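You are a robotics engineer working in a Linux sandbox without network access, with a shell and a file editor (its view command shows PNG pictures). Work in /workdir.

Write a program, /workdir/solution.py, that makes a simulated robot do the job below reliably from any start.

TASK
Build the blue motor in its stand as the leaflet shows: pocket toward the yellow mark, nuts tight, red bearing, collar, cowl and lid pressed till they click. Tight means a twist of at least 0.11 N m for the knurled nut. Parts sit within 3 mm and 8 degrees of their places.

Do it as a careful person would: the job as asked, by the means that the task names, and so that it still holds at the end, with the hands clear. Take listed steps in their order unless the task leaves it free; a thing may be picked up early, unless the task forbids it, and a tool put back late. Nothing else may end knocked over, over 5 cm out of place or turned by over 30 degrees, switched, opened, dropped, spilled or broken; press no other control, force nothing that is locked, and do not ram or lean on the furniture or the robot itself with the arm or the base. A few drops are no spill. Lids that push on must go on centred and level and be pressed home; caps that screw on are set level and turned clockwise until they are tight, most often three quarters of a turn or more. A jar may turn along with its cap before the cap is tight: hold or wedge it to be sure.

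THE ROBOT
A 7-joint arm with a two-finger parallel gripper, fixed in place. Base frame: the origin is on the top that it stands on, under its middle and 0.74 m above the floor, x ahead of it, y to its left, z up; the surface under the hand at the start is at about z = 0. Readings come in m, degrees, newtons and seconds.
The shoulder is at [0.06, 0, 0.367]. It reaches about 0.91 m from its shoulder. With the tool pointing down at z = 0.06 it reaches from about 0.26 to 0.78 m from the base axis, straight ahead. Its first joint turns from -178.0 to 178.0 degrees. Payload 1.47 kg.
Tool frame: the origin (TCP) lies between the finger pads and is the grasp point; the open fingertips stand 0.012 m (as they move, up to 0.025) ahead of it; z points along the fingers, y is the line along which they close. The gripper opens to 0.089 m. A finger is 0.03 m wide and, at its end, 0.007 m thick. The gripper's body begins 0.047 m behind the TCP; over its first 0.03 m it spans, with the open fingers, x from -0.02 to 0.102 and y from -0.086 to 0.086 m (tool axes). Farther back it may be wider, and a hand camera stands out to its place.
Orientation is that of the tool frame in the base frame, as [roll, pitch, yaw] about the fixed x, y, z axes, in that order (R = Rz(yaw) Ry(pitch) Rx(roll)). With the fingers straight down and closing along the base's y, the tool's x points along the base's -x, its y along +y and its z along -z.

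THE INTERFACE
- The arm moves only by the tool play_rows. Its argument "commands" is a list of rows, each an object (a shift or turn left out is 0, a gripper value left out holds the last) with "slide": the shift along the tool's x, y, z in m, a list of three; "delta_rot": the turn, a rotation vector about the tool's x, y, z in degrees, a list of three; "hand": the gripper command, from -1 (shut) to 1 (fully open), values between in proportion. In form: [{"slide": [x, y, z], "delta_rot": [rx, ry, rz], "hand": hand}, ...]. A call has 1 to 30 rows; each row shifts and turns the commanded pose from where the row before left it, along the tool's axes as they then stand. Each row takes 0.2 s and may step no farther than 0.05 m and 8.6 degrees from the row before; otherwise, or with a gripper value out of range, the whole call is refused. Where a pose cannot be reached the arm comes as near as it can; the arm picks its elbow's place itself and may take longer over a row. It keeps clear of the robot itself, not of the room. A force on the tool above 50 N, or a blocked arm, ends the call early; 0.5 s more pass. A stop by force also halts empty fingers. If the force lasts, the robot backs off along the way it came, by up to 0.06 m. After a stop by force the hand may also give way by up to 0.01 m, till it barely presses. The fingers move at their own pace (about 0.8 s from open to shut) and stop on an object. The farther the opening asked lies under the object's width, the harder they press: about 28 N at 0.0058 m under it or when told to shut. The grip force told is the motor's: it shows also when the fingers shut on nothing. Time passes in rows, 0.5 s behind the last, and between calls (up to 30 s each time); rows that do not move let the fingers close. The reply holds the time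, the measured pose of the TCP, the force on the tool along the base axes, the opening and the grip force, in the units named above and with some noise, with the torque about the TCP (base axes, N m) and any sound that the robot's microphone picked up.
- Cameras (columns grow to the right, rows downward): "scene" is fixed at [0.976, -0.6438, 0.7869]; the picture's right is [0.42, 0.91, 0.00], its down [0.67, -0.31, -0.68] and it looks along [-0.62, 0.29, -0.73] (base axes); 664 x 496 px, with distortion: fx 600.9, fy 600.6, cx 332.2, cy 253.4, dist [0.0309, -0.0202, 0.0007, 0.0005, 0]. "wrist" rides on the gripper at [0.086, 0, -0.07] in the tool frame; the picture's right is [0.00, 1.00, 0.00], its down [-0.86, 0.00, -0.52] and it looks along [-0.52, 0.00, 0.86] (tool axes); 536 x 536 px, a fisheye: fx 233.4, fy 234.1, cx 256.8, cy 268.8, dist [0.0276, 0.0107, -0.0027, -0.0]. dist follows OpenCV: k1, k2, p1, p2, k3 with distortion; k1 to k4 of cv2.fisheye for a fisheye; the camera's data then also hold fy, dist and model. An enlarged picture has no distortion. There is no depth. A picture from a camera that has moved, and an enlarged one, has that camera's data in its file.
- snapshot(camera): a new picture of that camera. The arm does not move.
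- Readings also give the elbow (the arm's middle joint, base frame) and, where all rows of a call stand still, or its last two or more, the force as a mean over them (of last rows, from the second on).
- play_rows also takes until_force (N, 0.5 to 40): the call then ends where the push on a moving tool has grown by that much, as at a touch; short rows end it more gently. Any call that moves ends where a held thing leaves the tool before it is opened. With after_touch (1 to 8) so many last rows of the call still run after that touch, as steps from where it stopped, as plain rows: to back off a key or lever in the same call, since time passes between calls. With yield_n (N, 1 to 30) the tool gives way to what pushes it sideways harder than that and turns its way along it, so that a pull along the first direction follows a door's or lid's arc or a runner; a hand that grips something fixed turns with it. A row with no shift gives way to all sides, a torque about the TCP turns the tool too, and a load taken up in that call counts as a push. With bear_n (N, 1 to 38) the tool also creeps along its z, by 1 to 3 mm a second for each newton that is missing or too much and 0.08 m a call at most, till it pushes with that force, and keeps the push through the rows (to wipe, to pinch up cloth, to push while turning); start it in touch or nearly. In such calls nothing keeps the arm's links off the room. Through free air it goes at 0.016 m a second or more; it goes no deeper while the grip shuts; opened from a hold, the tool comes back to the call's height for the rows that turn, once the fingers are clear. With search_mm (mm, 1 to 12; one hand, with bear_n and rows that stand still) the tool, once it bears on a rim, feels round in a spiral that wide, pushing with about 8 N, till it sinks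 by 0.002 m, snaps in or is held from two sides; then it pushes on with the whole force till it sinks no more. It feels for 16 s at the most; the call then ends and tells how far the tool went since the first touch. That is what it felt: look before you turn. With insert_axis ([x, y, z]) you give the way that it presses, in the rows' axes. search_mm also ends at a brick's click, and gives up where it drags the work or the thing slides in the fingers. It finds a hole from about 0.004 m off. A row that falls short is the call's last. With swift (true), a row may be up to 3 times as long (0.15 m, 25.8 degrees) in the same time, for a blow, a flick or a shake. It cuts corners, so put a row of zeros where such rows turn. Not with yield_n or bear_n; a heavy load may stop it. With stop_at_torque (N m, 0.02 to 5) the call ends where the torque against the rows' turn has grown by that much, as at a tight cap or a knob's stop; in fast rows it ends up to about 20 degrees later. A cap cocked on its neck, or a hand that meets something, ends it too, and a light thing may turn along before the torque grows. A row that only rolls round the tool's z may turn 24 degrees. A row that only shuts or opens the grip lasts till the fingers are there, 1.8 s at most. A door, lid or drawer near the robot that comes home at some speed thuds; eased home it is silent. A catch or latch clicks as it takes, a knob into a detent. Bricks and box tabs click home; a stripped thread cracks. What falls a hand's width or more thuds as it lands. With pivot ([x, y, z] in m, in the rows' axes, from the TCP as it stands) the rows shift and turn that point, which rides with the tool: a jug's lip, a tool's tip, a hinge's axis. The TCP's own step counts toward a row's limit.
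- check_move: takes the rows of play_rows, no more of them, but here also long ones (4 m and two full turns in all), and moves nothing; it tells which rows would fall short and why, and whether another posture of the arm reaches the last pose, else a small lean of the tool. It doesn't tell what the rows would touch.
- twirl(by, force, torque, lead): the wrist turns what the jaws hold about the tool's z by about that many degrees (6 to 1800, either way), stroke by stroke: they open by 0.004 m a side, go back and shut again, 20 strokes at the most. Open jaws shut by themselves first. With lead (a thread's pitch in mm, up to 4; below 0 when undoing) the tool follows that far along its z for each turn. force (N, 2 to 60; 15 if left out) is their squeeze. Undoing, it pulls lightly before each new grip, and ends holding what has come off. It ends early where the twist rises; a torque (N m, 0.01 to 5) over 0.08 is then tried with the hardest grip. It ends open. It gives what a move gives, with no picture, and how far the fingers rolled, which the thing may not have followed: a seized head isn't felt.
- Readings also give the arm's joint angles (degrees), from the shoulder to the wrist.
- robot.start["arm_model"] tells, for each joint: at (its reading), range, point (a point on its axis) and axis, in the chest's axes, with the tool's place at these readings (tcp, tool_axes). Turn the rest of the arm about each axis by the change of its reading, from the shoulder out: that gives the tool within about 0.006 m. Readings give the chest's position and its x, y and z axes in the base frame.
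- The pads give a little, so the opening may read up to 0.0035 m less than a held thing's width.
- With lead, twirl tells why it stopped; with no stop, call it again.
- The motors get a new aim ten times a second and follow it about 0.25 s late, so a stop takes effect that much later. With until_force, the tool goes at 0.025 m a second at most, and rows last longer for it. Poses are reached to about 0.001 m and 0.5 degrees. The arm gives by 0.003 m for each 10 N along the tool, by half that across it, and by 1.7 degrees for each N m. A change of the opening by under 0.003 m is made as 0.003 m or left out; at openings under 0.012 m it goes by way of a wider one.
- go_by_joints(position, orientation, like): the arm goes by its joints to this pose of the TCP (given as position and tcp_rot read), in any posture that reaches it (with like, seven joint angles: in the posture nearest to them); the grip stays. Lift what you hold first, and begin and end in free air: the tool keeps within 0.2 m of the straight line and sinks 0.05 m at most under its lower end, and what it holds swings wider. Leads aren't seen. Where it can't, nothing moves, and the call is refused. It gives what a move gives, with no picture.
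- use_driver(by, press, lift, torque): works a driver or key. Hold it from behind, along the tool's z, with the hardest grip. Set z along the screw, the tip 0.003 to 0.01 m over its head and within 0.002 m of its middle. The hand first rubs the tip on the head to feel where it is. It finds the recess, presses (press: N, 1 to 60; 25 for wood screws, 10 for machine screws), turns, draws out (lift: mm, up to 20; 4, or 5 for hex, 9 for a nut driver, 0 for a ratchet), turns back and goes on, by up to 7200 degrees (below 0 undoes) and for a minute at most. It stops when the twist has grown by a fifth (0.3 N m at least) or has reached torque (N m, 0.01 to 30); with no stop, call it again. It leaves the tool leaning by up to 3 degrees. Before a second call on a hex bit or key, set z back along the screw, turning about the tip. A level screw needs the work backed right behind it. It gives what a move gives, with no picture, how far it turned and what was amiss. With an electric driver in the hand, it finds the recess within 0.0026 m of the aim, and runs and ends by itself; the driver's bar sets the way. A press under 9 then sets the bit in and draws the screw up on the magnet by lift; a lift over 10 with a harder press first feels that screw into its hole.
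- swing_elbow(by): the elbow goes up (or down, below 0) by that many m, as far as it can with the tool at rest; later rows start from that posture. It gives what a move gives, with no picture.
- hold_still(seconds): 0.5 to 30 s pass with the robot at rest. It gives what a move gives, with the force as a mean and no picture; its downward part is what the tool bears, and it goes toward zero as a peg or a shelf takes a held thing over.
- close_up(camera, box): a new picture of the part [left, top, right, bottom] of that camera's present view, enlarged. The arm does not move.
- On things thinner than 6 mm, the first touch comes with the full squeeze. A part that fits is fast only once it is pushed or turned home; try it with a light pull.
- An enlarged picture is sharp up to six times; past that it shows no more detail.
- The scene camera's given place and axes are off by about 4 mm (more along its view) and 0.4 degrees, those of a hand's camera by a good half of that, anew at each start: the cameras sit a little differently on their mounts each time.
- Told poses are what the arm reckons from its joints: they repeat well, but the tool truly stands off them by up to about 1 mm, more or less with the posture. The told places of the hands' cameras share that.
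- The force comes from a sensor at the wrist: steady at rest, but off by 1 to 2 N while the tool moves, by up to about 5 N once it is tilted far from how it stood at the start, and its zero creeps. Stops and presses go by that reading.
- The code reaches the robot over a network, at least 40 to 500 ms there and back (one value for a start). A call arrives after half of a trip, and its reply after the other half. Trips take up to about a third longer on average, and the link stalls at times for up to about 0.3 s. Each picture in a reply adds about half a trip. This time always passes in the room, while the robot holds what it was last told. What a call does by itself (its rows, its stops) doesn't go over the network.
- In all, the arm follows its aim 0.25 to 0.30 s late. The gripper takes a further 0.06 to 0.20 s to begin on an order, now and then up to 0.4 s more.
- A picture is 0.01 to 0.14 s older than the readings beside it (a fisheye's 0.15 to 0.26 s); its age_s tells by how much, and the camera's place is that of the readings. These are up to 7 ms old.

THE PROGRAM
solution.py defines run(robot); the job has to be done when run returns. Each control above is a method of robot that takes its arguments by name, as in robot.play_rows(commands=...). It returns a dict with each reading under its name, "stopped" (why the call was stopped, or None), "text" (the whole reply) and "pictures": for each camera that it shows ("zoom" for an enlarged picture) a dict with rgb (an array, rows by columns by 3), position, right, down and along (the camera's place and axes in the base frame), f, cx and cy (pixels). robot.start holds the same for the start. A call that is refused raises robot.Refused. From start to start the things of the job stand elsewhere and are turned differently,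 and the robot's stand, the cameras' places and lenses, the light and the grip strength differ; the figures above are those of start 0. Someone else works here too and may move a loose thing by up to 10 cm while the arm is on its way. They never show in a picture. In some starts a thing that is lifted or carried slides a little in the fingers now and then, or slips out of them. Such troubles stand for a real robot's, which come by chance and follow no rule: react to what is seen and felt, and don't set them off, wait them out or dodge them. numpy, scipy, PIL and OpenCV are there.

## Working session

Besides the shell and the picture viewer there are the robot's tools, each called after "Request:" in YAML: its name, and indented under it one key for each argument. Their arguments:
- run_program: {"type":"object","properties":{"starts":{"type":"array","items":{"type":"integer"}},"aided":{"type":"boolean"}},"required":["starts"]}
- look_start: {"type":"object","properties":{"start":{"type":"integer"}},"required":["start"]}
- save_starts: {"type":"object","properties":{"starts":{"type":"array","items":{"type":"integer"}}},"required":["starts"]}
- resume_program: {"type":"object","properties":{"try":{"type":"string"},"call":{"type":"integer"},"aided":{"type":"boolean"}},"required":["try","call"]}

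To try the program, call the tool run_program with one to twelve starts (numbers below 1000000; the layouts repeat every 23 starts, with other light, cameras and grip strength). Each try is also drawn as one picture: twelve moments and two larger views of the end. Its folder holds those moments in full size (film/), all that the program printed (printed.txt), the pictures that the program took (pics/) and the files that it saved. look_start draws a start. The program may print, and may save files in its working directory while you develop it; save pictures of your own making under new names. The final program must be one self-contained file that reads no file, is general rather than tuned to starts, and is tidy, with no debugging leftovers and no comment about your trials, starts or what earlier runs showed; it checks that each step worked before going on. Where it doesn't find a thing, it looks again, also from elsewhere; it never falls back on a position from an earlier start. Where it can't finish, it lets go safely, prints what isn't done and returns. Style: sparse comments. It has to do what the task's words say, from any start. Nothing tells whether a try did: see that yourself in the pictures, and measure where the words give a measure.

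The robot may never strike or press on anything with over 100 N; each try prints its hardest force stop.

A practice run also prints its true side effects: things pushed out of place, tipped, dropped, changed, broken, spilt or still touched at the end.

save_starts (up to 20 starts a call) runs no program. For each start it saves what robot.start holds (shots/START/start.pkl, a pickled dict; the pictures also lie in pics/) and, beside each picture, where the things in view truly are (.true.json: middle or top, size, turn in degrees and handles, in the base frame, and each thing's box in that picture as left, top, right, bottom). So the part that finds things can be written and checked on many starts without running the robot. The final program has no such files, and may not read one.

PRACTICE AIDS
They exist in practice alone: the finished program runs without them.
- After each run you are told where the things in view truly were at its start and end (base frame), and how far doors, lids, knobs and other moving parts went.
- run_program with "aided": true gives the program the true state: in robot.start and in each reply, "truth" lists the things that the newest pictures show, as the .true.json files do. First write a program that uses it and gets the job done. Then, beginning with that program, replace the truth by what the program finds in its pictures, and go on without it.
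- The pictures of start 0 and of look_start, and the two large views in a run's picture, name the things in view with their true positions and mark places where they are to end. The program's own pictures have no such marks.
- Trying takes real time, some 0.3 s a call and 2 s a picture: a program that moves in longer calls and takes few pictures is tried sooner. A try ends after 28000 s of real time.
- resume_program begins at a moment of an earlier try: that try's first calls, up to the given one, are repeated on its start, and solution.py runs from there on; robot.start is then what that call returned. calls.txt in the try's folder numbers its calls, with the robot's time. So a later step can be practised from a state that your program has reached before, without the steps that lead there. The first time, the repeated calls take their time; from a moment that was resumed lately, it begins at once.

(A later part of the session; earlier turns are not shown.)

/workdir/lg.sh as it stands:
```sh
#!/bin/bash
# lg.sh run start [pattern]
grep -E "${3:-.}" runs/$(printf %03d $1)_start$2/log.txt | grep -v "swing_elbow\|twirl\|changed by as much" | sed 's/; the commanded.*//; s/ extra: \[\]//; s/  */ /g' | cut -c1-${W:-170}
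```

```bash
cd /workdir && cat src/i_bench.py
```

```text
CARRY = 0.025
TALL = (DRIVE, STATOR, ROTOR, COWL, CAPACITOR)


@dataclass
class Held:
    """A part in the hand: its foot in the tool frame, and its turn against the hand's heading."""
    kind: Kind
    foot: np.ndarray
    yaw: float
    grasp: Grasp


class Bench:
    """Knows what stands where, and picks up and sets down loose parts."""

    def __init__(self, robot):
        self.arm = Arm(robot)
        self.eye = Eye(self.arm)
        self.loose, self.built = [], []
        self.held = None
        self.fallen = set()

    def wanted(self, kind):
        if kind.upright:
            return self.wanted(kind.upright) * (kind.upright in self.fallen)
        return (4 if kind is NUT else 1) - sum(part.kind is kind for part in [*self.built, self.held] if part)

    def known(self, kind):
        """The surest sightings of a kind, as many as are still wanted."""
        parts = [part for part in self.loose if kind in (part.kind, part.kind.family) and part.sure]
        return sorted(parts, key=lambda part: -part.trust)[:self.wanted(kind)]

    def standing(self):
        return [part for part in self.loose
                if part in self.known(part.kind) or part.sure > 0.55 and self.wanted(part.kind)]

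    def room(self, *without):
        return self.fixed.plus(part for part in self.standing() + self.built if part not in without)

    def hover(self):
        return max([0.05] + [part.p[2] + part.kind.height for part in self.built]) + 0.015

    def go(self, *goals, step=0.04):
        """Moves through free air, in stages: the elbow drifts aside, fastest with the arm folded or the hand aslant."""
        way = self.arm.way(goals, step)
        while way:
            drift = [6 * step + ramp(stretch(pose), 0.28, 0.16) + ramp(pose.tilt, 10, 40) for pose in way]
            n = np.searchsorted(np.cumsum(drift), 2.7) + 1
            stage, way = way[:n], way[n:]
            if not self.arm.follow(stage):
                raise Blocked(f"the arm was stopped: {self.arm.stopped}")
            if way:
                self.arm.raise_elbow()
        self.arm.settle()

    def way_over(self, goal):
        return self.arm.pose.at(max(TRAVEL, self.arm.p[2])), goal.at(max(TRAVEL, goal.p[2]))

    def untangle(self):
        """Takes the arm back to its plain posture."""
        az = azimuth(self.arm.p)
        free = Pose(at_height(SHOULDER + 0.42 * toward(az), 0.33), az)
        with suppress(Blocked):
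            self.go(*self.way_over(free))
        if self.arm.p[2] > TRAVEL - 0.01:
            self.arm.go_by_joints(free)

    def travel(self, goal):
        """Up, across and down to goal, with an empty hand."""
        if np.abs(self.arm.reply["joint angles"])[[2, 4]].max() > 80:
            self.untangle()
        self.go(*self.way_over(goal))
        self.arm.raise_elbow()
        if goal.p[2] < TRAVEL:
            self.go(goal)

    def spots(self, half_y, cell):
        """Places on the bench that the hand reaches well."""
        spots = Grid(self.stand, 0.33, half_y, cell, self.yaw).points(0).reshape(-1, 3)
        radius = np.linalg.norm(spots[:, :2] - SHOULDER[:2], axis=1)
        return spots[(radius > 0.27) & (radius < 0.66) & (np.linalg.norm(spots - self.stand, axis=1) > 0.11)]

    def detour(self, goal, room):
        """A pose on the way to goal that keeps the held part over bare bench, above all where it rises or sinks."""
        start, held = self.arm.pose, self.held

        def hazard(poses):
            feet = np.array([pose.p + pose.axes @ held.foot for pose in poses]) * [1, 1, 0]
            gaps = [room.distance(feet + z * UP) - min(held.kind.radius, 0.045) for z in (MM, 0.04)]
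            return ramp(np.array(gaps), 0.01, -0.005).sum(0).mean()

        def cost(via):
            legs = sum(apart(end.p, via.p) * (1 + 8 * (end.p + end.axes @ held.foot)[2])
                       * (0.25 + hazard(end.way_to(via.at(end.p[2]), 0.02))) for end in (start, goal))
            return legs + 2 * abs(goal.p[2] - start.p[2]) * hazard([via])

        roll, tilt = (start.roll + goal.roll) / 2, (start.tilt + goal.tilt) / 2
        vias = [Pose(at_height(p, start.p[2]), azimuth(p) + roll, tilt) for p in self.spots(0.15, 0.03)]
        vias = [via for via in vias if reachable(via, 0.19) and reachable(via.at(max(goal.p[2], start.p[2]) + 0.05))
                and apart(start.p, via.p) + apart(via.p, goal.p) < apart(start.p, goal.p) + 0.2]
        return min([start, goal.at(start.p[2]), *vias], key=cost)

    def carry(self, goal, slack=0.0):
        """Takes the held part to goal, no higher than what stands in the way asks for."""
        arm, held, room = self.arm, self.held, self.room()
        disc = Grid([0, 0], 0.07, 0.07, 0.005).points(0).reshape(-1, 3)
        disc = disc[np.linalg.norm(disc, axis=1) <= held.kind.radius]
        load = held.foot + np.vstack([disc, np.linspace(0, held.kind.height * UP, 12)]) @ goal.axes
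        heights = -(goal.axes @ held.foot)[2] + np.arange(CARRY, 0.17, 0.01)

        def lowest(pose):
            clear = (z for z in heights if room.clearance(pose.at(z), arm.opening, arm.opening, load) > 0.014)
            return next(clear, heights[-1])

        via = self.detour(goal, room)
        out, on = [arm.pose, *arm.pose.way_to(via, 0.015)], [via, *via.way_to(goal.at(via.p[2]), 0.015)]
        z = [max(lowest(pose), arm.p[2]) for pose in out] + [max(lowest(pose), goal.p[2]) for pose in on]
        z = np.minimum(np.maximum.accumulate(z), np.maximum.accumulate(z[::-1])[::-1]) + slack
        way = out + on
        steps = [pose.at(max(z[k:k + 2])) for k in range(len(way) - 1) for pose in way[k:k + 2]]
        self.go(*steps, goal.shifted(slack * UP), step=0.017)

    def align(self, goal):
        """Takes out what a long move has left over."""
        for _ in range(3):
            if np.linalg.norm(self.arm.p - goal.p) > 0.6 * MM or abs(wrap(self.arm.pose.heading - goal.heading)) > 0.6:
                self.go(goal)

    def find_stand(self):
        arm, eye = self.arm, self.eye
        grid = Grid([0.45, 0], 0.5, 0.75, 2 * MM)
        found = [c for picture in arm.robot.start["pictures"].values()
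                 for c in stand_candidates(View(picture, colour_gain(picture["rgb"])), grid)]
        guesses = [xy for _, xy in sorted(found, key=lambda c: -c[0]) if 0.25 < apart(xy, SHOULDER) < 0.7]
        for guess in guesses + [SHOULDER + 0.42 * toward(a) for a in (0, -35, 35)]:
            az = azimuth(guess)
            top = eye.above(at_height(SHOULDER + max(apart(guess, SHOULDER), 0.38) * toward(az), 0), az, 0.36)
            arm.move(arm.pose.at(0.4))
            arm.go_by_joints(top.at(0.4))
            self.go(top)
            arm.rest()
            eye.gain = colour_gain(eye.wide().picture["rgb"])
            view = eye.look(at_height(guess, 0.04)[None], 0.19)
            for _, xy in stand_candidates(view, Grid(guess, 0.15, 0.15, MM)):
                yaw, share = mark_yaw(view, at_height(xy, 0))
                if share > 0.25 and self.measure_stand(at_height(xy, 0), yaw):
                    return
        raise Trouble("the stand was not found")

    def measure_stand(self, middle, yaw):
        arm, eye, az = self.arm, self.eye, azimuth(middle)
        shots = []
        for roll, over in ((-100, True), (-100, False), (0, False), (0, True), (100, True), (100, False)):
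            self.go(eye.above(middle, az + roll, 0.175) if over else Pose(at_height(middle, 0.175), az + roll))
            arm.raise_elbow()
            arm.rest()
            shots.append((eye.look(at_height(middle, 0.02)[None], 0.088), arm.axes, eye.off_hand()))
        stand, mount, bias = calibrate(shots, Part(STAND, middle, yaw))
        if stand.sure > 0.5:
            self.stand, self.yaw, eye.mount, eye.bias = stand.p, stand.yaw, mount, bias
        return stand.sure > 0.5

    def sweep(self, middle, half_x, half_y, roll=0):
        az, r = azimuth(middle), np.clip(apart(middle, SHOULDER) - 0.04, 0.33, 0.64)
        self.travel(Pose(at_height(SHOULDER + r * toward(az), 0.33), az + roll))
        self.arm.rest()
        view = self.eye.sweep(middle, half_x, half_y, self.yaw)
        return view, Grid(middle, half_x + 0.04, half_y + 0.03, MM, self.yaw)

    def survey(self):
        sweeps = [self.sweep(self.stand + x * toward(self.yaw), 0.16, 0.235) for x in (-0.26, 0.02, 0.3)]
        self.top = stitched([sweeps[k][0] for k in (0, 2, 1)], Grid(self.stand, 0.5, 0.32, MM, self.yaw))
        leaflet, yaw, share = find_leaflet(self.top, self.stand, self.yaw)
        if share < 0.4:
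            raise Trouble("the leaflet was not found")
        self.fixed = Room(np.vstack([ROBOT_SOLIDS, Part(STAND, self.stand, self.yaw).solids]), leaflet, yaw)
        for sweep in sweeps:
            self.chart(*sweep)
        for kind in LOOKS:
            self.search(kind, self.wanted(kind))

    def spot(self, view, grid, kinds=LOOKS):
        kinds = [kind for kind in kinds if self.wanted(kind)]
        return spot_parts(view, grid, kinds, self.fixed.under_base, self.built, self.fallen)

    def chart(self, view, grid, kinds=LOOKS):
        """Enters what a view shows. Of two sightings in one place the surer one stays, unless one part fell there."""
        self.loose = [part for part in self.loose if self.wanted(part.kind)]
        for part in self.spot(view, grid, kinds):
            rivals = [old for old in self.loose
                      if (old.kind.family is part.kind.family or not (part.dropped or old.dropped))
                      and apart(old.p, part.p) < 0.4 * (old.kind.width + part.kind.width) + 0.002]
            same = [old for old in rivals if apart(old.p, part.p) < 0.004
                    and (old.kind is part.kind or old.kind not in LOOKS and old.kind.family is part.kind.family)]
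            if same:
                same[0].sure = max(same[0].sure, part.sure)
            elif all(old.trust < part.sure for old in rivals):
                surer = self.fixed.under_base.plus(self.built + [p for p in self.standing() if p.trust > part.sure])
                if part.dropped or surer.distance(part.p[None] + MM * UP)[0] > 0:
                    part.doubts += bool(part.kind in TALL or part.kind.upright) and in_line(view, part, surer)
                    self.loose = [old for old in self.loose if old not in rivals] + [part]

    def search(self, kind, count=1, near=None):
        """Looks over the bench, from ever new places, till that many of a kind are known."""
        lines = ((-0.26, 0.02, 0.3), 0.1, 0), ((-0.26, 0.02, 0.3), -0.12, 0), ((-0.38, -0.12, 0.16, 0.4), 0.0, 70)
        spots = [(self.stand + turn("z", self.yaw) @ [x, y, 0], roll) for xs, y, roll in lines for x in xs]
        if near is not None:
            spots = [(near, 0), *sorted(spots, key=lambda spot: apart(spot[0], near) + spot[1])]
        for middle, roll in spots:
            if sum(part.trust > 0.3 for part in self.known(kind)) < count:
                self.chart(*self.sweep(middle, 0.14, 0.14, roll))

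    def viewpoint(self, p):
        az, r = azimuth(p), apart(p, SHOULDER)
        if r > 0.33:
            return Pose(at_height(SHOULDER + np.clip(r - 0.085, 0.3, 0.68) * toward(az), TRAVEL), az)
        aside = -60 if toward(az + 90) @ toward(self.yaw + 90) > 0 else 60
        return Pose(at_height(SHOULDER + 0.29 * toward(az), TRAVEL), az + aside)

    def look_at(self, part, spare):
        self.arm.rest()
        return self.eye.look(part.edges, spare)

    def measure(self, part):
        """Looks at a part and its neighbours from above and corrects its place; one that is not there is struck off."""
        self.travel(self.viewpoint(part.p))
        view = self.look_at(part, 0.015)
        seen = sight(view, part.kind, part.under_foot, part.dropped)
        there = seen.sure > max(0.3, (0.55 if part.kind.upright else 0.4) - 0.1 * part.doubts * part.dropped)
        if there:
            part.kind, part.p, part.yaw, part.lean = seen.kind, seen.p, seen.yaw, seen.lean
            part.sure = part.sure if seen.sure > 0.6 else min(part.sure, seen.sure)
        else:
            part.sure, part.doubts = 0.0, part.doubts + 1
        self.chart(self.eye.look(part.p[None], 0.085), Grid(part.p, 0.11, 0.11, MM))
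        half_x, half_y = np.abs(part.p - self.stand)[:2] / 2 + 0.15
        self.chart(self.eye.wide(), Grid((part.p + self.stand) / 2, half_x, half_y, 2 * MM), TALL)
        return view if there and part in self.loose else None

    def lift(self, part, grasp, first_view=None):
        """Grips a part; False if it has moved, is out of reach or was missed."""
        arm, kind = self.arm, part.kind
        over = grasp.pose.shifted(grasp.back + (kind.height - kind.tips + 0.03) * UP)
        part.misses.append((grasp.pose, np.inf))
        if not arm.can_reach(*self.way_over(over), grasp.pose.shifted(grasp.back), grasp.pose):
            return False
        self.travel(over)
        part.misses[-1] = (grasp.pose, 2)
        arm.grip(grasp.opening)
        seen = part
        if not kind.upright:
            view = self.look_at(part, 0.008)
            if fit_place([view], part).sure < 0.25:
                part.doubts += 1
                return False
            seen = fit_place([first_view, view], part)
        pose = grasp.following(part, seen)
        part.p, part.yaw = seen.p, seen.yaw
        self.align(pose.shifted(grasp.back).at(over.p[2]))
        gripped = self.shut_on(part, replace(grasp, pose=pose))
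        if grasp.back.any():
            self.go(pose.shifted(grasp.back).at(arm.p[2] + 2 * MM), step=0.005)
        return gripped

    def shut_on(self, part, grasp):
        arm, kind, pose = self.arm, part.kind, grasp.pose
        if not arm.move(pose.shifted(grasp.back), pose, step=0.003, until_force=8):
            if arm.p[2] > pose.p[2] + 1.5 * MM:
                return False
            self.go(arm.pose.shifted(MM * UP))
        arm.grip(0)
        arm.rest()
        if abs(arm.opening - grasp.width) > (0.75 if kind.family in TWINS and part.skew(pose.heading) < 8 else 4.5) * MM:
            part.doubts += 1
            if kind in TWINS and abs(arm.opening - TWINS[kind].width) < 0.5 * MM:
                part.kind, part.sure, part.doubts = TWINS[kind], 1.0, 0
            arm.grip(grasp.opening)
            return False
        yaw = part.yaw - arm.pose.heading
        squared = wrap(yaw, 90) if kind is SHIELD else 0.0
        self.held = Held(kind, (part.p - arm.p) @ arm.axes * [1, 0, 1], yaw - squared, grasp)
        arm.holding = arm.opening
        self.loose.remove(part)
        return True

    def holding_at(self, foot, heading):
        """The pose that brings the held part's foot to this place."""
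        tilt = self.held.grasp.pose.tilt
        return Pose(foot - Pose(foot, heading, tilt).axes @ self.held.foot, heading, tilt)

    @property
    def foot(self):
        return self.arm.p + self.arm.axes @ self.held.foot

    def let_go(self, gap=0.008):
        arm, held = self.arm, self.held
        part = Part(held.kind, self.foot, arm.pose.heading + held.yaw, dropped=held.kind.family in self.fallen)
        self.held, arm.holding = None, 0.0
        arm.grip(held.grasp.width + gap)
        self.go(arm.pose.shifted((held.kind.height - held.kind.tips + 0.012) * UP), step=0.01)
        return part

    def is_bare(self, part):
        return colours(self.top.sample(self.top.project(part.footprint)[None]))["white"].mean() < 0.03

    def free_spots(self, part, grasp, wish=None):
        """Bare places near a part where this grasp can set it down and a plain one can take it up later.

        They lie out of the way of the grasp wish.
        """
        kind = part.kind
        room = self.room(part).plus([Part(MOTOR, self.stand, self.yaw)])
        spots = self.spots(0.12 if kind is ROTOR else 0.18, 0.015)
        gap = np.minimum(room.distance(spots + MM * UP) - min(kind.radius, 0.04), 0.035)
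        spots, cost = spots[gap > 0.006], (np.linalg.norm(spots - part.p, axis=1) - 15 * gap)[gap > 0.006]
        for spare, twists in ((0.014, (0,)), (0.01, (-30, 30, -60, 60, -90, 90)), (0.005, (0, -45, 45, -90, 90))):
            for spot, twist in product(spots[np.argsort(cost)], twists):
                spin = azimuth(spot) - azimuth(part.p) + twist
                there = Part(kind, spot, part.yaw + spin)
                pose = grasp.following(part, there)
                over = pose.at(max(pose.p[2], grasp.depth) + 0.002)
                if reachable(pose, 0.19) and room.distance(there.footprint).min() > spare and self.is_bare(there) \
                        and self.room(part).clearance(over, grasp.width, grasp.opening) > spare / 2 \
                        and not (wish and self.hinders(there, wish)) \
                        and plan_grasp(there, room, True, self.suits(there), spare / 2):
                    yield spot, pose.heading

    def hinders(self, part, grasp):
        return grasp.clearance(self.fixed.plus([part])) < min(grasp.clearance(self.fixed), 0.008)

    def suits(self, part):
        """The stator has to be held so that the last joint can turn its pocket to the mark."""
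        spin = self.yaw - part.yaw - azimuth(self.stand)
        return lambda heading: part.kind is not STATOR or abs(wrap(heading + spin)) < EASY_ROLL

    def set_down(self, slack=0.0, wish=None):
        """Puts the held part, whose height in the hand is known to within slack, on a free spot."""
        arm, held = self.arm, self.held
        part = Part(held.kind, self.foot, arm.pose.heading + held.yaw)
        grasp = replace(held.grasp, pose=self.holding_at(self.foot, arm.pose.heading))
        for spot, heading in self.free_spots(part, grasp, wish):
            over = self.holding_at(spot + 0.012 * UP, heading)
            if arm.can_reach(arm.pose.shifted(0.03 * UP), over):
                self.carry(over, slack)
                arm.move(over.shifted(-(0.013 + slack) * UP), step=0.0012, until_force=3)
                self.loose.append(self.let_go())
                self.loose[-1].p[2] = 0
                return
        raise Trouble(f"there is no room to set the {held.kind.name} down")

    def set_upright(self):
        """Gives the fallen part in the hand a quarter turn and lets it down; an upturned one needs two.

        Where the fingers would meet the bench first, the turn stops short and the part tips the rest of the way.
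        """
        arm, held = self.arm, self.held
        kind, tilt = ON_ITS_SIDE.get(held.kind, held.kind.upright), held.grasp.pose.tilt
        middle = held.foot + held.kind.height / 2 * UP @ arm.axes
        for short in range(0, 25, 3):
            grasp = replace(held.grasp, pose=replace(arm.pose, tilt=tilt - np.copysign(90 - short, tilt)))
            foot = grasp.pose.axes @ middle - (toward(short) @ [kind.height / 2, 0.37 * kind.width, 0]) * UP
            if -foot[2] > grasp.depth + 1.5 * MM:
                break
        foot[2] = min(foot[2], -grasp.depth - 2.5 * MM)
        self.held = Held(kind, foot @ grasp.pose.axes, 180.0 * (tilt < 0), grasp)
        self.set_down()
        part = self.loose[-1]
        grasp = kind.upright and plan_grasp(part, self.room(part), True)
        if grasp and self.lift(part, grasp):
            self.set_upright()

    def easiest_to_move(self, part, extra):
        """The part itself, or a neighbour that hems it in and the grasp that would then take it."""
        def option(other):
            grasp = plan_grasp(other, self.room(other), False)
            if grasp is None or other is part:
                return grasp.cost if grasp else np.inf, other, None
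            room = self.room(part, other).plus(extra)
            if not part.lean and (wish := plan_grasp(part, room, True, self.suits(part), 0.003)):
                return grasp.cost + 2, other, wish
            if wish := plan_grasp(part, room, False):
                return grasp.cost + 6 + wish.cost, other, wish
            return grasp.cost + (60 if self.hinders(other, ideal) else 120) + 100 * apart(part.p, other.p), other, ideal

        own = option(part)
        movable = [other for other in self.standing() if other.kind is not REST and other is not part]
        ideal = own[0] >= 4 and plan_grasp(part, self.room(part, *movable), False)
        near = [other for other in movable if ideal and (apart(other.p, part.p) < 0.16 or self.hinders(other, ideal))]
        return min([own, *map(option, near)], key=lambda choice: choice[0])[1:]

    def make_way(self, part, view=None, extra=()):
        """Brings a part that no plain grasp can take, or a neighbour of it, to a free spot."""
        other, wish = self.easiest_to_move(part, extra)
        view = other is part and view or self.measure(other)
        grasp = view and plan_grasp(other, self.room(other), False)
        if grasp and next(self.free_spots(other, grasp, wish), None) and self.lift(other, grasp, view):
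            self.set_down(0.015 * other.dropped, wish)

    def look_on_stand(self, kind):
        """A wide part that fell on the stand or the motor may have stayed there."""
        self.travel(self.eye.above(self.stand, azimuth(self.stand), TRAVEL + 0.03))
        view = self.look_at(Part(kind, at_height(self.stand, self.hover())), 0.015)
        seen = max((sight(view, kind, at_height(self.stand, z), True) for z in np.arange(0.04, self.hover(), 0.003)),
                   key=lambda part: part.sure)
        if seen.sure > 0.65:
            self.loose.append(replace(seen, dropped=True))

    def choose(self, kind, near):
        """A part of this kind. One that is not found may lie on its side or have been taken for its twin."""
        if kind in self.fallen and kind.width > 0.05 and all(part.trust < 0.6 for part in self.known(kind)):
            self.look_on_stand(kind)
        self.search(kind, near=near)
        if not self.known(kind):
            self.fallen.add(kind)
            self.search(kind, near=near)
        if not self.known(kind):
            twins = [part for part in self.loose if part.kind is TWINS.get(kind) and part.sure]
            if not twins:
                raise Trouble(f"the {kind.name} was not found")
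            twin = min(twins, key=lambda part: part.trust)
            twin.kind, twin.sure = kind, 1.0
        return min(self.known(kind), key=lambda part: (len(part.misses), apart(part.p, self.stand)))

    def take(self, kind):
        last = None
        for attempt in range(16):
            if attempt == 4:
                self.fallen.add(kind)
            part = self.choose(kind, last)
            last, view = part.p, self.measure(part)
            if view is None:
                continue
            grasp = None if part.lean else plan_grasp(part, self.room(part), True, self.suits(part))
            if grasp is None:
                part.doubts += part.sure < (0.75 if part.kind.upright else 0.6)
                self.make_way(part, view)
            elif self.lift(part, grasp, view):
                if part.kind is kind:
                    return
                self.set_upright()
        raise Trouble(f"the {kind.name} could not be picked up")

    def hemmed_in(self):
        """Parts that the grown motor would keep the hand from taking at their turn."""
        motor = self.fixed.plus([Part(MOTOR, self.stand, self.yaw)])
        for k, kind in enumerate(KINDS[1:], 1):
            for part in self.known(kind):
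                room = motor.plus(other for other in self.standing()
                                  if other is not part and other.kind not in KINDS[:k])
                if not (plan_grasp(part, room, True, self.suits(part), 0.003) if apart(part.p, self.stand) < 0.16
                        else plan_grasp(part, motor, False, margin=0.005)):
                    yield part

    def clear_stand(self):
        for _ in range(10):
            part = min(self.hemmed_in(), key=lambda part: len(part.misses), default=None)
            if part is None:
                return
            self.make_way(part, extra=[Part(MOTOR, self.stand, self.yaw)])

    def free_hand(self):
        """Rises clear after a slip. The fingers may have shut on another thing, or the part hangs by a rod or rim."""
        arm = self.arm
        self.held, arm.holding = None, 0.0
        arm.rest(1.5)
        for gap in (0.008, 0.03, 0.06):
            if arm.opening > 0.002:
                arm.move(arm.pose.at(0.03), step=0.003, until_force=4)
                arm.grip(arm.opening + gap)
            self.go(arm.pose.at(max(arm.p[2] + 0.01, TRAVEL)), step=0.02)
            arm.grip(0)
            if arm.opening < 0.002:
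                return

    def start_over(self, trouble):
        """After a slip or a stop: frees the hand and looks for what has fallen."""
        if isinstance(trouble, Slipped):
            lost = at_height(self.foot, 0)
            self.fallen.add(self.held.kind.family)
            self.free_hand()
            self.chart(*self.sweep(lost, 0.14, 0.14))
        elif trouble and self.held:
            self.arm.raise_elbow()
            self.set_down()
        elif trouble:
            self.untangle()

    def withdraw(self):
        """Puts down what the hand still holds and takes the hand clear."""
        with suppress(Trouble):
            if self.held:
                self.set_down()
        self.arm.holding = 0.0
        if self.held:
            self.arm.move(self.arm.pose.shifted(-self.foot[2] * UP), step=0.003, until_force=3)
            self.let_go()
        self.go(self.arm.pose.at(0.3))
```

```bash
cd /workdir && ./lg.sh 69 727 | grep -n -i "capac\|slip\|stress\|drop" | cut -c1-200 | head -30; cat stress.py
```

```text
11:[90] TROUBLE test drop at seat drive end shield 11 mm over entry
45:[247] TROUBLE test drop at seat rotor 61 mm over entry
53:[283] TROUBLE test drop at seat spacer 6 mm over entry
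105:[519] TROUBLE test drop at seat knurled nut 26 mm over entry
117:[590] TROUBLE test drop at seat knurled nut 4 mm over entry
163:[783] measure capacitor [-257.5 109.6 0. ] 0.72 TRUE [-258.1 110.2 22. ] z[0.0, 0.044] tilt0 yaw172.0
164:[799] lift capacitor [-257.3 109.5 0. ] cost 4.2 tilt -30 roll 0 w 21.9 [25.4 -0. 55.8] 
167:[812] measure capacitor [-120.4 105.1 0. ] 1.00 TRUE [-121.1 105.2 22. ] z[0.0, 0.044] tilt0 yaw174.0
168:[826] lift capacitor [-120.4 105.1 0. ] cost 0.0 tilt 0 roll 0 w 21.9 [-0.3 0. 57.4] 
169:[828] in hand capac d [-0. 0.1 0. ] q 0.87 [-120.4 105.5 0. ] w 21.9 TRUE [-121.1 105.2 22. ] z[0.0, 0.044] tilt0 yaw174.0
171:[837] in hand capac d [ 0.1 0.1 -0. ] q 0.76 [ 1.3 -49.4 158.1] w 21.9 TRUE [ 0.8 -48.8 180. ] z[0.158, 0.202] tilt0 yaw88.0
172:[841] TROUBLE test drop at seat capacitor 68 mm over entry
173:[850] locate capacitor [ 1. -49.2 53. ] yaw -0.0 q 0.44 TRUE [ 6.8 -45.8 99. ] z[0.073, 0.126] tilt32 yaw85.0
174:[853] locate capacitor [ 1.1 -49. 53. ] yaw -0.0 q 0.43 TRUE [ 6.8 -45.8 99. ] z[0.073, 0.126] tilt32 yaw85.0
175:[856] locate capacitor [ 1.1 -49.4 53. ] yaw -0.0 q 0.35 TRUE [ 6.8 -45.8 99. ] z[0.073, 0.126] tilt32 yaw85.0
176:[856] NOT THERE capacitor t 1790 shaft [0.1 0.1 0. ]
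191:[953] measure capacitor LYING 0 [183.7 31.1 0. ] 0.39 TRUE [ 0.8 -48.8 75. ] z[0.053, 0.097] tilt0 yaw80.0 extra: [('capac', 0.39, [133.0, 27.0])]
192:[958] measure MISS capacitor LEAN 19 [-57.6 -75.4 0. ] 0.00 TRUE [ 0.8 -48.8 75. ] z[0.053, 0.097] tilt0 yaw80.0 extra: [('capac', 0.39, [184.0, 31.0])]
204:[1043] measure capacitor LYING 0 [183.8 31.1 0. ] 0.39 TRUE [ 0.8 -48.8 75. ] z[0.053, 0.097] tilt0 yaw80.0 extra: [('capac', 0.39, [133.0, 27.0])]
216:[1129] measure capacitor LYING 180 [136.6 31.3 0. ] 0.39 TRUE [ 0.8 -48.8 75. ] z[0.053, 0.097] tilt0 yaw80.0 extra: [('capac', 0.38, [191.0, 30.0])]
222:[1169] measure MISS capacitor LYING 0 [ 455.8 -236.7 0. ] 0.00 TRUE [ 0.8 -48.8 75. ] z[0.053, 0.097] tilt0 yaw80.0 extra: [('capac', 0.38, [191.0, 30.0])]
234:[1253] measure capacitor LYING 180 [136.5 31.3 0. ] 0.39 TRUE [ 0.8 -48.8 75. ] z[0.053, 0.097] tilt0 yaw80.0 extra: [('capac', 0.39, [191.0, 30.0])]
246:[1340] measure capacitor LYING 180 [136.4 31.1 0. ] 0.39 TRUE [ 0.8 -48.8 75. ] z[0.053, 0.097] tilt0 yaw80.0 extra: [('capac', 0.39, [191.0, 30.0])]
258:[1427] measure capacitor LYING 270 [188.8 36.2 0. ] 0.39 TRUE [ 0.8 -48.8 75. ] z[0.053, 0.097] tilt0 yaw80.0 extra: [('capac', 0.39, [133.0, 27.0])]
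270:[1511] measure capacitor LYING 180 [136.5 31. 0. ] 0.39 TRUE [ 0.8 -48.8 75. ] z[0.053, 0.097] tilt0 yaw80.0 extra: [('capac', 0.38, [191.0, 30.0])]
282:[1597] measure capacitor LYING 180 [136.5 31.1 0. ] 0.39 TRUE [ 0.8 -48.8 75. ] z[0.053, 0.097] tilt0 yaw80.0 extra: [('capac', 0.38, [191.0, 30.0])]
294:[1685] measure capacitor LYING 180 [136.4 31.2 0. ] 0.39 TRUE [ 0.8 -48.8 75. ] z[0.053, 0.097] tilt0 yaw80.0 extra: [('capac', 0.31, [456.0, -237.0]), ('capac', 0.38, [1
306:[1771] measure capacitor LYING 0 [184. 31.1 0. ] 0.38 TRUE [ 0.8 -48.8 75. ] z[0.053, 0.097] tilt0 yaw80.0 extra: [('capac', 0.31, [456.0, -237.0]), ('capac', 0.38, [133.
318:[1856] measure capacitor LYING 180 [136.4 31. 0. ] 0.39 TRUE [ 0.8 -48.8 75. ] z[0.053, 0.097] tilt0 yaw80.0 extra: [('capac', 0.31, [456.0, -237.0]), ('capac', 0.38, [18
330:[1943] measure capacitor LYING 180 [136.4 31.2 0. ] 0.39 TRUE [ 0.8 -48.8 75. ] z[0.053, 0.097] tilt0 yaw80.0 extra: [('capac', 0.31, [456.0, -237.0]), ('capac', 0.39, [1

RNG=None; ARMED=False
_carry=Bench.carry
def carry(s,*a,**k):
    global RNG,ARMED
    RNG=RNG or np.random.default_rng(int(s.stand[0]*1e7))
    ARMED=RNG.random()<0.12
    try: _carry(s,*a,**k)
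    finally: ARMED=False
Bench.carry=carry
_follow=Arm.follow
def follow(s,poses,**o):
    if not ARMED: return _follow(s,poses,**o)
    h=JOB.held; ok=[k for k,p in enumerate(poses) if 2<k<len(poses)-4 and apart(p.p+p.axes@h.foot,JOB.stand)>0.062+0.5*h.kind.radius]
    if not ok: return _follow(s,poses,**o)
    k=RNG.choice(ok); cut=max(0,k-6)
    if cut: _follow(s,poses[:cut])
    n=len(s.rows(poses[cut:k])); rows=s.rows(poses[cut:k+3]); rows[n-1]['hand']=float(min(1,2*(s.opening+0.008)/JAW_SPAN-1))
    s.holding=0; s.note(s.robot.play_rows(commands=rows),lost_aim=True); s.rest(1.0)
    s.move(s.pose.shifted(0.09*UP)); s.grip(0)
    raise Slipped('test')
Arm.follow=follow
_insert=Job.insert
def insert(s,place,heading,seat):
    if RNG.random()<0.2:
        a=s.arm; z=RNG.uniform(seat.entry*MM+0.003,s.foot[2])
        s.align(s.holding_at(at_height(place,s.foot[2]),heading))
        a.move(s.holding_at(at_height(place,z),heading),step=0.005,until_force=8)
        log('TROUBLE test drop at seat',s.held.kind.name,'%.0f mm over entry'%(z*1000-seat.entry))
        h=a.holding; a.holding=0; a.grip(min(a.opening+0.006,JAW_SPAN)); a.rest(0.5); a.grip(0)
        raise Slipped('test')
    return _insert(s,place,heading,seat)
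Job.insert=insert
```

```bash
cd /workdir && cat src/a_head.py src/d_arm.py && cat trace.py | head -120
```

```text
"""Builds the capacitor motor of the leaflet in its stand.

Lengths are in metres and angles in degrees, except in the part drawings, which are in millimetres.
"""
import re
from contextlib import suppress
from dataclasses import dataclass, field, replace
from functools import cache
from itertools import product

import cv2
import numpy as np
from scipy.optimize import least_squares
from scipy.spatial.transform import Rotation

MM = 0.001
UP = np.array([0.0, 0.0, 1.0])


class Trouble(Exception):
    pass


class Blocked(Trouble):
    pass


class Slipped(Trouble):
    pass


def turn(axis, degrees):
    c, s = np.cos(np.radians(degrees)), np.sin(np.radians(degrees))
    i, j = {"x": (1, 2), "y": (2, 0), "z": (0, 1)}[axis]
    m = np.eye(3)
    m[i, i] = m[j, j] = c
    m[i, j], m[j, i] = -s, s
    return m


def wrap(degrees, period=360.0):
    return (degrees + period / 2) % period - period / 2


def ramp(x, low, high):
    return np.clip((x - low) / (high - low), 0, 1)


def toward(degrees):
    return np.array([np.cos(np.radians(degrees)), np.sin(np.radians(degrees)), 0.0])


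def bearing(v):
    return float(np.degrees(np.arctan2(v[1], v[0])))


def at_height(p, z):
    return np.array([p[0], p[1], z], float)


def apart(a, b):
    return float(np.hypot(a[0] - b[0], a[1] - b[1]))
SHOULDER = np.array([0.06, 0.0, 0.367])
JAW_SPAN, WRIST = 0.0888, 0.247
FLIP = np.diag([1.0, -1.0, -1.0])


def azimuth(p):
    return bearing(np.asarray(p)[:2] - SHOULDER[:2])


def tip_reach(opening):
    """How far the fingertips stand ahead of the TCP: they swing on 55 mm links."""
    return np.sqrt(0.055 ** 2 - (opening / 2 - 0.009) ** 2) - 0.030


@dataclass
class Pose:
    """The TCP at p, the camera's side toward heading, the fingers tilted toward heading."""
    p: np.ndarray
    heading: float
    tilt: float = 0.0

    @staticmethod
    def of(p, axes):
        return Pose(p, bearing(axes[:, 1]) + 90, np.degrees(np.arctan2(axes[2, 0], -axes[2, 2])))

    @property
    def axes(self):
        return turn("z", self.heading) @ FLIP @ turn("y", self.tilt)

    @property
    def roll(self):
        """About the angle of the last joint."""
        return wrap(self.heading - azimuth(self.p))

    def shifted(self, by):
        return Pose(self.p + by, self.heading, self.tilt)

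    def at(self, z):
        return Pose(at_height(self.p, z), self.heading, self.tilt)

    def way_to(self, goal, step=0.04):
        """Poses on the way to goal; long ways bend round the base, and the last joint never passes its end."""
        length = np.linalg.norm(goal.p - self.p)
        swing = azimuth(goal.p) - azimuth(self.p)
        spin = swing + goal.roll - self.roll
        n = int(max(length * 1.1 / step, np.hypot(spin, goal.tilt - self.tilt) / 8)) + 1
        poses = []
        for t in np.arange(1, n + 1) / n:
            p = self.p + t * (goal.p - self.p)
            if abs(swing) > 15:
                r = (1 - t) * apart(self.p, SHOULDER) + t * apart(goal.p, SHOULDER)
                p = at_height(SHOULDER + r * toward(azimuth(self.p) + t * swing), p[2])
            poses.append(Pose(p, self.heading + t * spin, self.tilt + t * (goal.tilt - self.tilt)))
        return poses


class Arm:
    def __init__(self, robot):
        self.robot = robot
        self.clicked = False
        self.holding = 0.0
        self.note(robot.start, lost_aim=True)

    def note(self, reply, lost_aim=False):
        self.reply = reply
        self.p = np.array(reply["position"])
        self.axes = Rotation.from_euler("xyz", reply["tcp_rot"], degrees=True).as_matrix()
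        self.opening = reply["grip_width"]
        self.clicked |= bool(re.search("heard:.*(snap|click)", reply["text"]))
        self.stopped = reply["stopped"] or "out of reach" * ("out of reach" in reply["text"])
        if lost_aim or self.stopped:
            self.aim = (self.p, self.axes)
        if self.holding and ("left the tool" in self.stopped or self.opening < self.holding - 0.004):
            raise Slipped("a part slipped out of the fingers")
        return reply

    @property
    def pose(self):
        return Pose.of(self.p, self.axes)

    def rows(self, poses, size=1):
        (p, axes), rows = self.aim, []
        for pose in poses:
            twist = Rotation.from_matrix(axes.T @ pose.axes).as_rotvec(degrees=True)
            n = int(max(np.linalg.norm(twist) / 8.5, np.linalg.norm(pose.p - p) / 0.049) / size) + 1
            for _ in range(n):
                rows.append({"slide": (axes.T @ (pose.p - p) / n).tolist(), "delta_rot": (twist / n).tolist()})
                axes = axes @ Rotation.from_rotvec(twist / n, degrees=True).as_matrix()
            p, axes = pose.p, pose.axes
        return rows

    def follow(self, poses, **options):
        rows = self.rows(poses)
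        self.aim = (poses[-1].p, poses[-1].axes)
        for first in range(0, len(rows), 30):
            self.note(self.robot.play_rows(commands=rows[first:first + 30], **options))
            if "left the tool" in self.stopped:  # the empty fingers have let go of what they touched
                return self.follow(poses[np.argmin([np.linalg.norm(pose.p - self.p) for pose in poses]):], **options)
            if self.stopped:
                return False
        return True

    def way(self, goals, step):
        poses = [Pose.of(*self.aim)]
        for goal in goals:
            poses += poses[-1].way_to(goal, step)
        return poses[1:]

    def move(self, *goals, step=0.04, **options):
        return self.follow(self.way(goals, step), **options)

    def can_reach(self, *goals):
        poses = self.way(goals, 0.04)
        rows = self.rows(poses[::-1 - len(poses) // 30][::-1], size=10)
        return "would fall short" not in self.robot.check_move(commands=rows)

    @property
    def tips(self):
        return self.p + tip_reach(self.opening) * self.axes[:, 2]

    def settle(self):
        """In free air the reading tells where the robot's own aim lies, to within its steps."""
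        p, axes = self.aim
        twist = Rotation.from_matrix(axes.T @ self.axes).as_rotvec()
        shift = self.p - p
        self.aim = (p + shift * (1.0 if np.linalg.norm(shift) > 1.2 * MM else 0.3),
                    axes @ Rotation.from_rotvec(twist * (1.0 if np.linalg.norm(twist) > 0.012 else 0.3)).as_matrix())

    def rest(self, seconds=0.5):
        return self.note(self.robot.hold_still(seconds=seconds))

    def elbow_out(self):
        outward = toward(azimuth(self.p - WRIST * self.axes[:, 2]))
        return float(np.cross(outward, np.array(self.reply["elbow"]) - SHOULDER)[2])

    def raise_elbow(self):
        if abs(self.elbow_out()) > 0.05:
            self.note(self.robot.swing_elbow(by=0.2), lost_aim=True)

    def go_by_joints(self, goal):
        """To goal, in the posture that has the elbow up."""
        orientation = Rotation.from_matrix(goal.axes).as_euler("xyz", degrees=True)
        like = [azimuth(goal.p), 0, 0, 120, 0, 60, -goal.roll]
        with suppress(self.robot.Refused):
            reply = self.robot.go_by_joints(position=goal.p.tolist(), orientation=orientation.tolist(), like=like)
            self.note(reply, lost_aim=True)

    def grip(self, opening):
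        return self.note(self.robot.play_rows(commands=[{"hand": float(np.clip(2 * opening / JAW_SPAN - 1, -1, 1))}]))

    def bear(self, force, seconds, **options):
        """Pushes straight down with that force."""
        rows = [{"slide": [0, 0, 0]}] * round(seconds / 0.2)
        return self.note(self.robot.play_rows(commands=rows, bear_n=force, **options), lost_aim=True)

    def twirl(self, **options):
        return self.note(self.robot.twirl(**options), lost_aim=True)

    def unwind(self):
        """Turns the last joint back to its middle."""
        for _ in range(4):
            self.raise_elbow()
            self.follow([Pose(self.aim[0], self.pose.heading + np.clip(self.reply["joint angles"][6], -45, 45))])


# ---- development tracing (not part of the final program)
import pickle,time,traceback
np.set_printoptions(precision=1,suppress=True,linewidth=200)
TR={'drive end shield':DRIVE,'blue motor stator':STATOR,'cage rotor':ROTOR,'bearing spacer':SPACER,'green sealed bearing':GREEN_BEARING,'fan end shield':SHIELD,'cooling fan':FAN,'little yellow capacitor':CAPACITOR,'red sealed bearing':RED_BEARING,'knurled nut':NUT,'fan collar':COLLAR,'blue fan cowl':COWL,'pocket lid':LID}
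LOG=open('log.txt','w',buffering=1)
def log(*a): print(f'[{PX.n}]',*a,file=LOG)
class Proxy:
    def __init__(s,r): s.r=r; s.n=0; s.start=r.start; s.Refused=r.Refused; s.last=r.start; s.truth=[]
    def __getattr__(s,k):
        f=getattr(s.r,k)
        def g(**a):
            s.n+=1; s.last=r=f(**a)
            if r.get('truth') and k in('close_up','snapshot'): s.truth=r['truth']
            if k in('twirl',) or (r.get('stopped') or 'heard' in r['text'] or 'short' in r['text'] or 'out of reach' in r['text']): log('   *',k,{x:y for x,y in a.items() if x!='commands'},extra(r))
            return r
        return g
def extra(r):
    return ' | '.join(l for l in r['text'].split('\n') if not l.startswith(('time','position','tcp_rot','ft_force','moment','grip_','joint','elbow','chest','truth')))[:300]
def rel(p): return (np.array(p)-JOB.stand)@turn('z',JOB.yaw)*1000 if hasattr(JOB,'stand') else np.array(p)*1000
def tru(kind,p):
    T=[t for t in PX.truth if TR.get(t['name']) in (kind,kind.upright or kind)]
    if not T: return ''
    t=min(T,key=lambda t:apart(t['centre'],p)); return f"TRUE {rel(t['centre'])} z{t['foot_top_z']} tilt{t['tilt']} yaw{t['yaw']}"
def hook(cls,name,after):
    f=getattr(cls,name)
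    def g(s,*a,**k):
        r=f(s,*a,**k); after(s,r,*a,**k); return r
    setattr(cls,name,g)
def where(): return ('foot',rel(JOB.foot)) if JOB.held else ('tips',rel(JOB.arm.tips))
hook(Bench,'survey',lambda s,r:log('survey',s.stand*1000,'%.1f'%s.yaw,'mount',s.eye.mount.ravel()*1000,s.eye.bias.ravel()*1000,'gain',s.eye.gain.round(2).tolist(),' '.join('%s:%.2f'%(p.kind.name[:5],p.sure) for p in s.loose)) or pickle.dump((s.stand,s.yaw,(s.eye.mount,s.eye.bias),s.eye.gain,s.fixed.leaflet,s.fixed.leaflet_yaw),open('cal.pkl','wb')))
hook(Bench,'sweep',lambda s,r,m,*a:log('sweep',rel(m)))
hook(Bench,'measure',lambda s,r,p:log('measure' if r else 'measure MISS',p.kind.name+(' UPTURNED' if p.kind in ON_ITS_SIDE else ' LYING %.0f'%p.yaw*bool(p.kind.upright))+(' LEAN %.0f'%np.hypot(*p.lean) if p.lean else ''),rel(p.p),'%.2f'%p.sure,tru(p.kind,p.p),'extra:',[(x.kind.name[:5],round(float(x.sure),2),rel(x.p).round()[:2].tolist()) for x in s.loose if x.sure and s.wanted(x.kind) and x not in s.known(x.kind)]))
hook(Bench,'lift',lambda s,r,p,g,v=None:log('lift' if r else 'lift FAIL',p.kind.name,rel(p.p),'cost %.1f tilt %d'%(g.cost,g.pose.tilt),'roll %.0f w %.1f'%(g.pose.roll,s.arm.opening*1000),s.held and s.held.foot*1000,'' if r else str(p.misses[-1][1])+tru(p.kind,p.p)))
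hook(Bench,'set_down',lambda s,r,*a,**k:log('set_down',rel(s.loose[-1].p)))
hook(Arm,'bear',lambda s,r,f,t,**k:log('  bear',f,*k,*where(),'w %.1f'%(s.opening*1000),r.get('mean force','')))
hook(Arm,'twirl',lambda s,r,**k:log('  screw',rel(s.tips),r.get('fingers rolled'),r['stopped']))
hook(Job,'in_hand',lambda s,r:log('  in hand',s.held.kind.name[:5],'d',r[0]*1000,'q %.2f'%r[1],rel(s.foot),'w %.1f'%(s.arm.opening*1000),tru(s.held.kind,s.foot)))
hook(Job,'locate',lambda s,r,k,p,b:log('  locate',k.name,rel(r[0].p),'yaw %.1f q %.2f'%(wrap(r[0].yaw-s.yaw),r[0].sure),tru(k,p)))
hook(Job,'finish',lambda s,r,k:log('DONE' if k in s.built else 'NOT THERE',k.kind.name,'t %.0f'%s.arm.reply['time'],'shaft',rel(s.shaft) if hasattr(s,'shaft') else ''))
_so=Bench.start_over
def so(s,t):
    if t is None: return
    k=s.held and s.held.kind; p=s.held and s.foot
    log('TROUBLE',repr(t),k and k.name,s.held and rel(p)); _so(s,t); log('after',k and tru(k,p))
Bench.start_over=so
_init=Job.__init__
def init(s,robot):
    global JOB
    JOB=s; _init(s,robot)
Job.__init__=init
_run=run
def run(robot):
    global PX
    PX=Proxy(robot); t=time.time(); c=time.process_time()
    try: _run(PX)
    except Exception: traceback.print_exc(file=LOG); print(traceback.format_exc()[-400:])
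    print('built',len(JOB.built),'calls',PX.n,'real %.0f cpu %.0f'%(time.time()-t,time.process_time()-c))
_build=Job.build
def build(s):
    try: _build(s)
    except Exception: traceback.print_exc(file=LOG); raise
Job.build=build
hook(Bench,'detour',lambda s,r,g,room:log('  via',rel(s.arm.p)[:2],rel(r.p)[:2],rel(g.p)[:2]))
JL=open('joints.txt','w',buffering=1)
_note=Arm.note
def note(s,r,**k):
    p=np.array(r['position']); P=Pose.of(p,Rotation.from_euler("xyz",r["tcp_rot"],degrees=True).as_matrix()); az=azimuth(p)
    print(PX.n,'r %.2f az %.0f z %.2f roll %.0f tilt %.0f'%(apart(p,SHOULDER),az,p[2],P.roll,P.tilt),np.round(r['joint angles']).astype(int).tolist(),'out %.2f'%np.cross(toward(az),np.array(r['elbow'])-SHOULDER)[2],'wall %.3f'%(rel(np.array(r['elbow']))[1]/1000 if 'JOB' in globals() and hasattr(JOB,'stand') else 0),file=JL)
    return _note(s,r,**k)
Arm.note=note
hook(Arm,'go_by_joints',lambda s,r,g:log('go_by_joints',np.round(s.reply['joint angles'])))
hook(Bench,'look_on_stand',lambda s,r,k:log('on stand',k.name,[(rel(p.p),round(p.sure,2),p.lean) for p in s.known(k)],tru(k,s.stand)))
```

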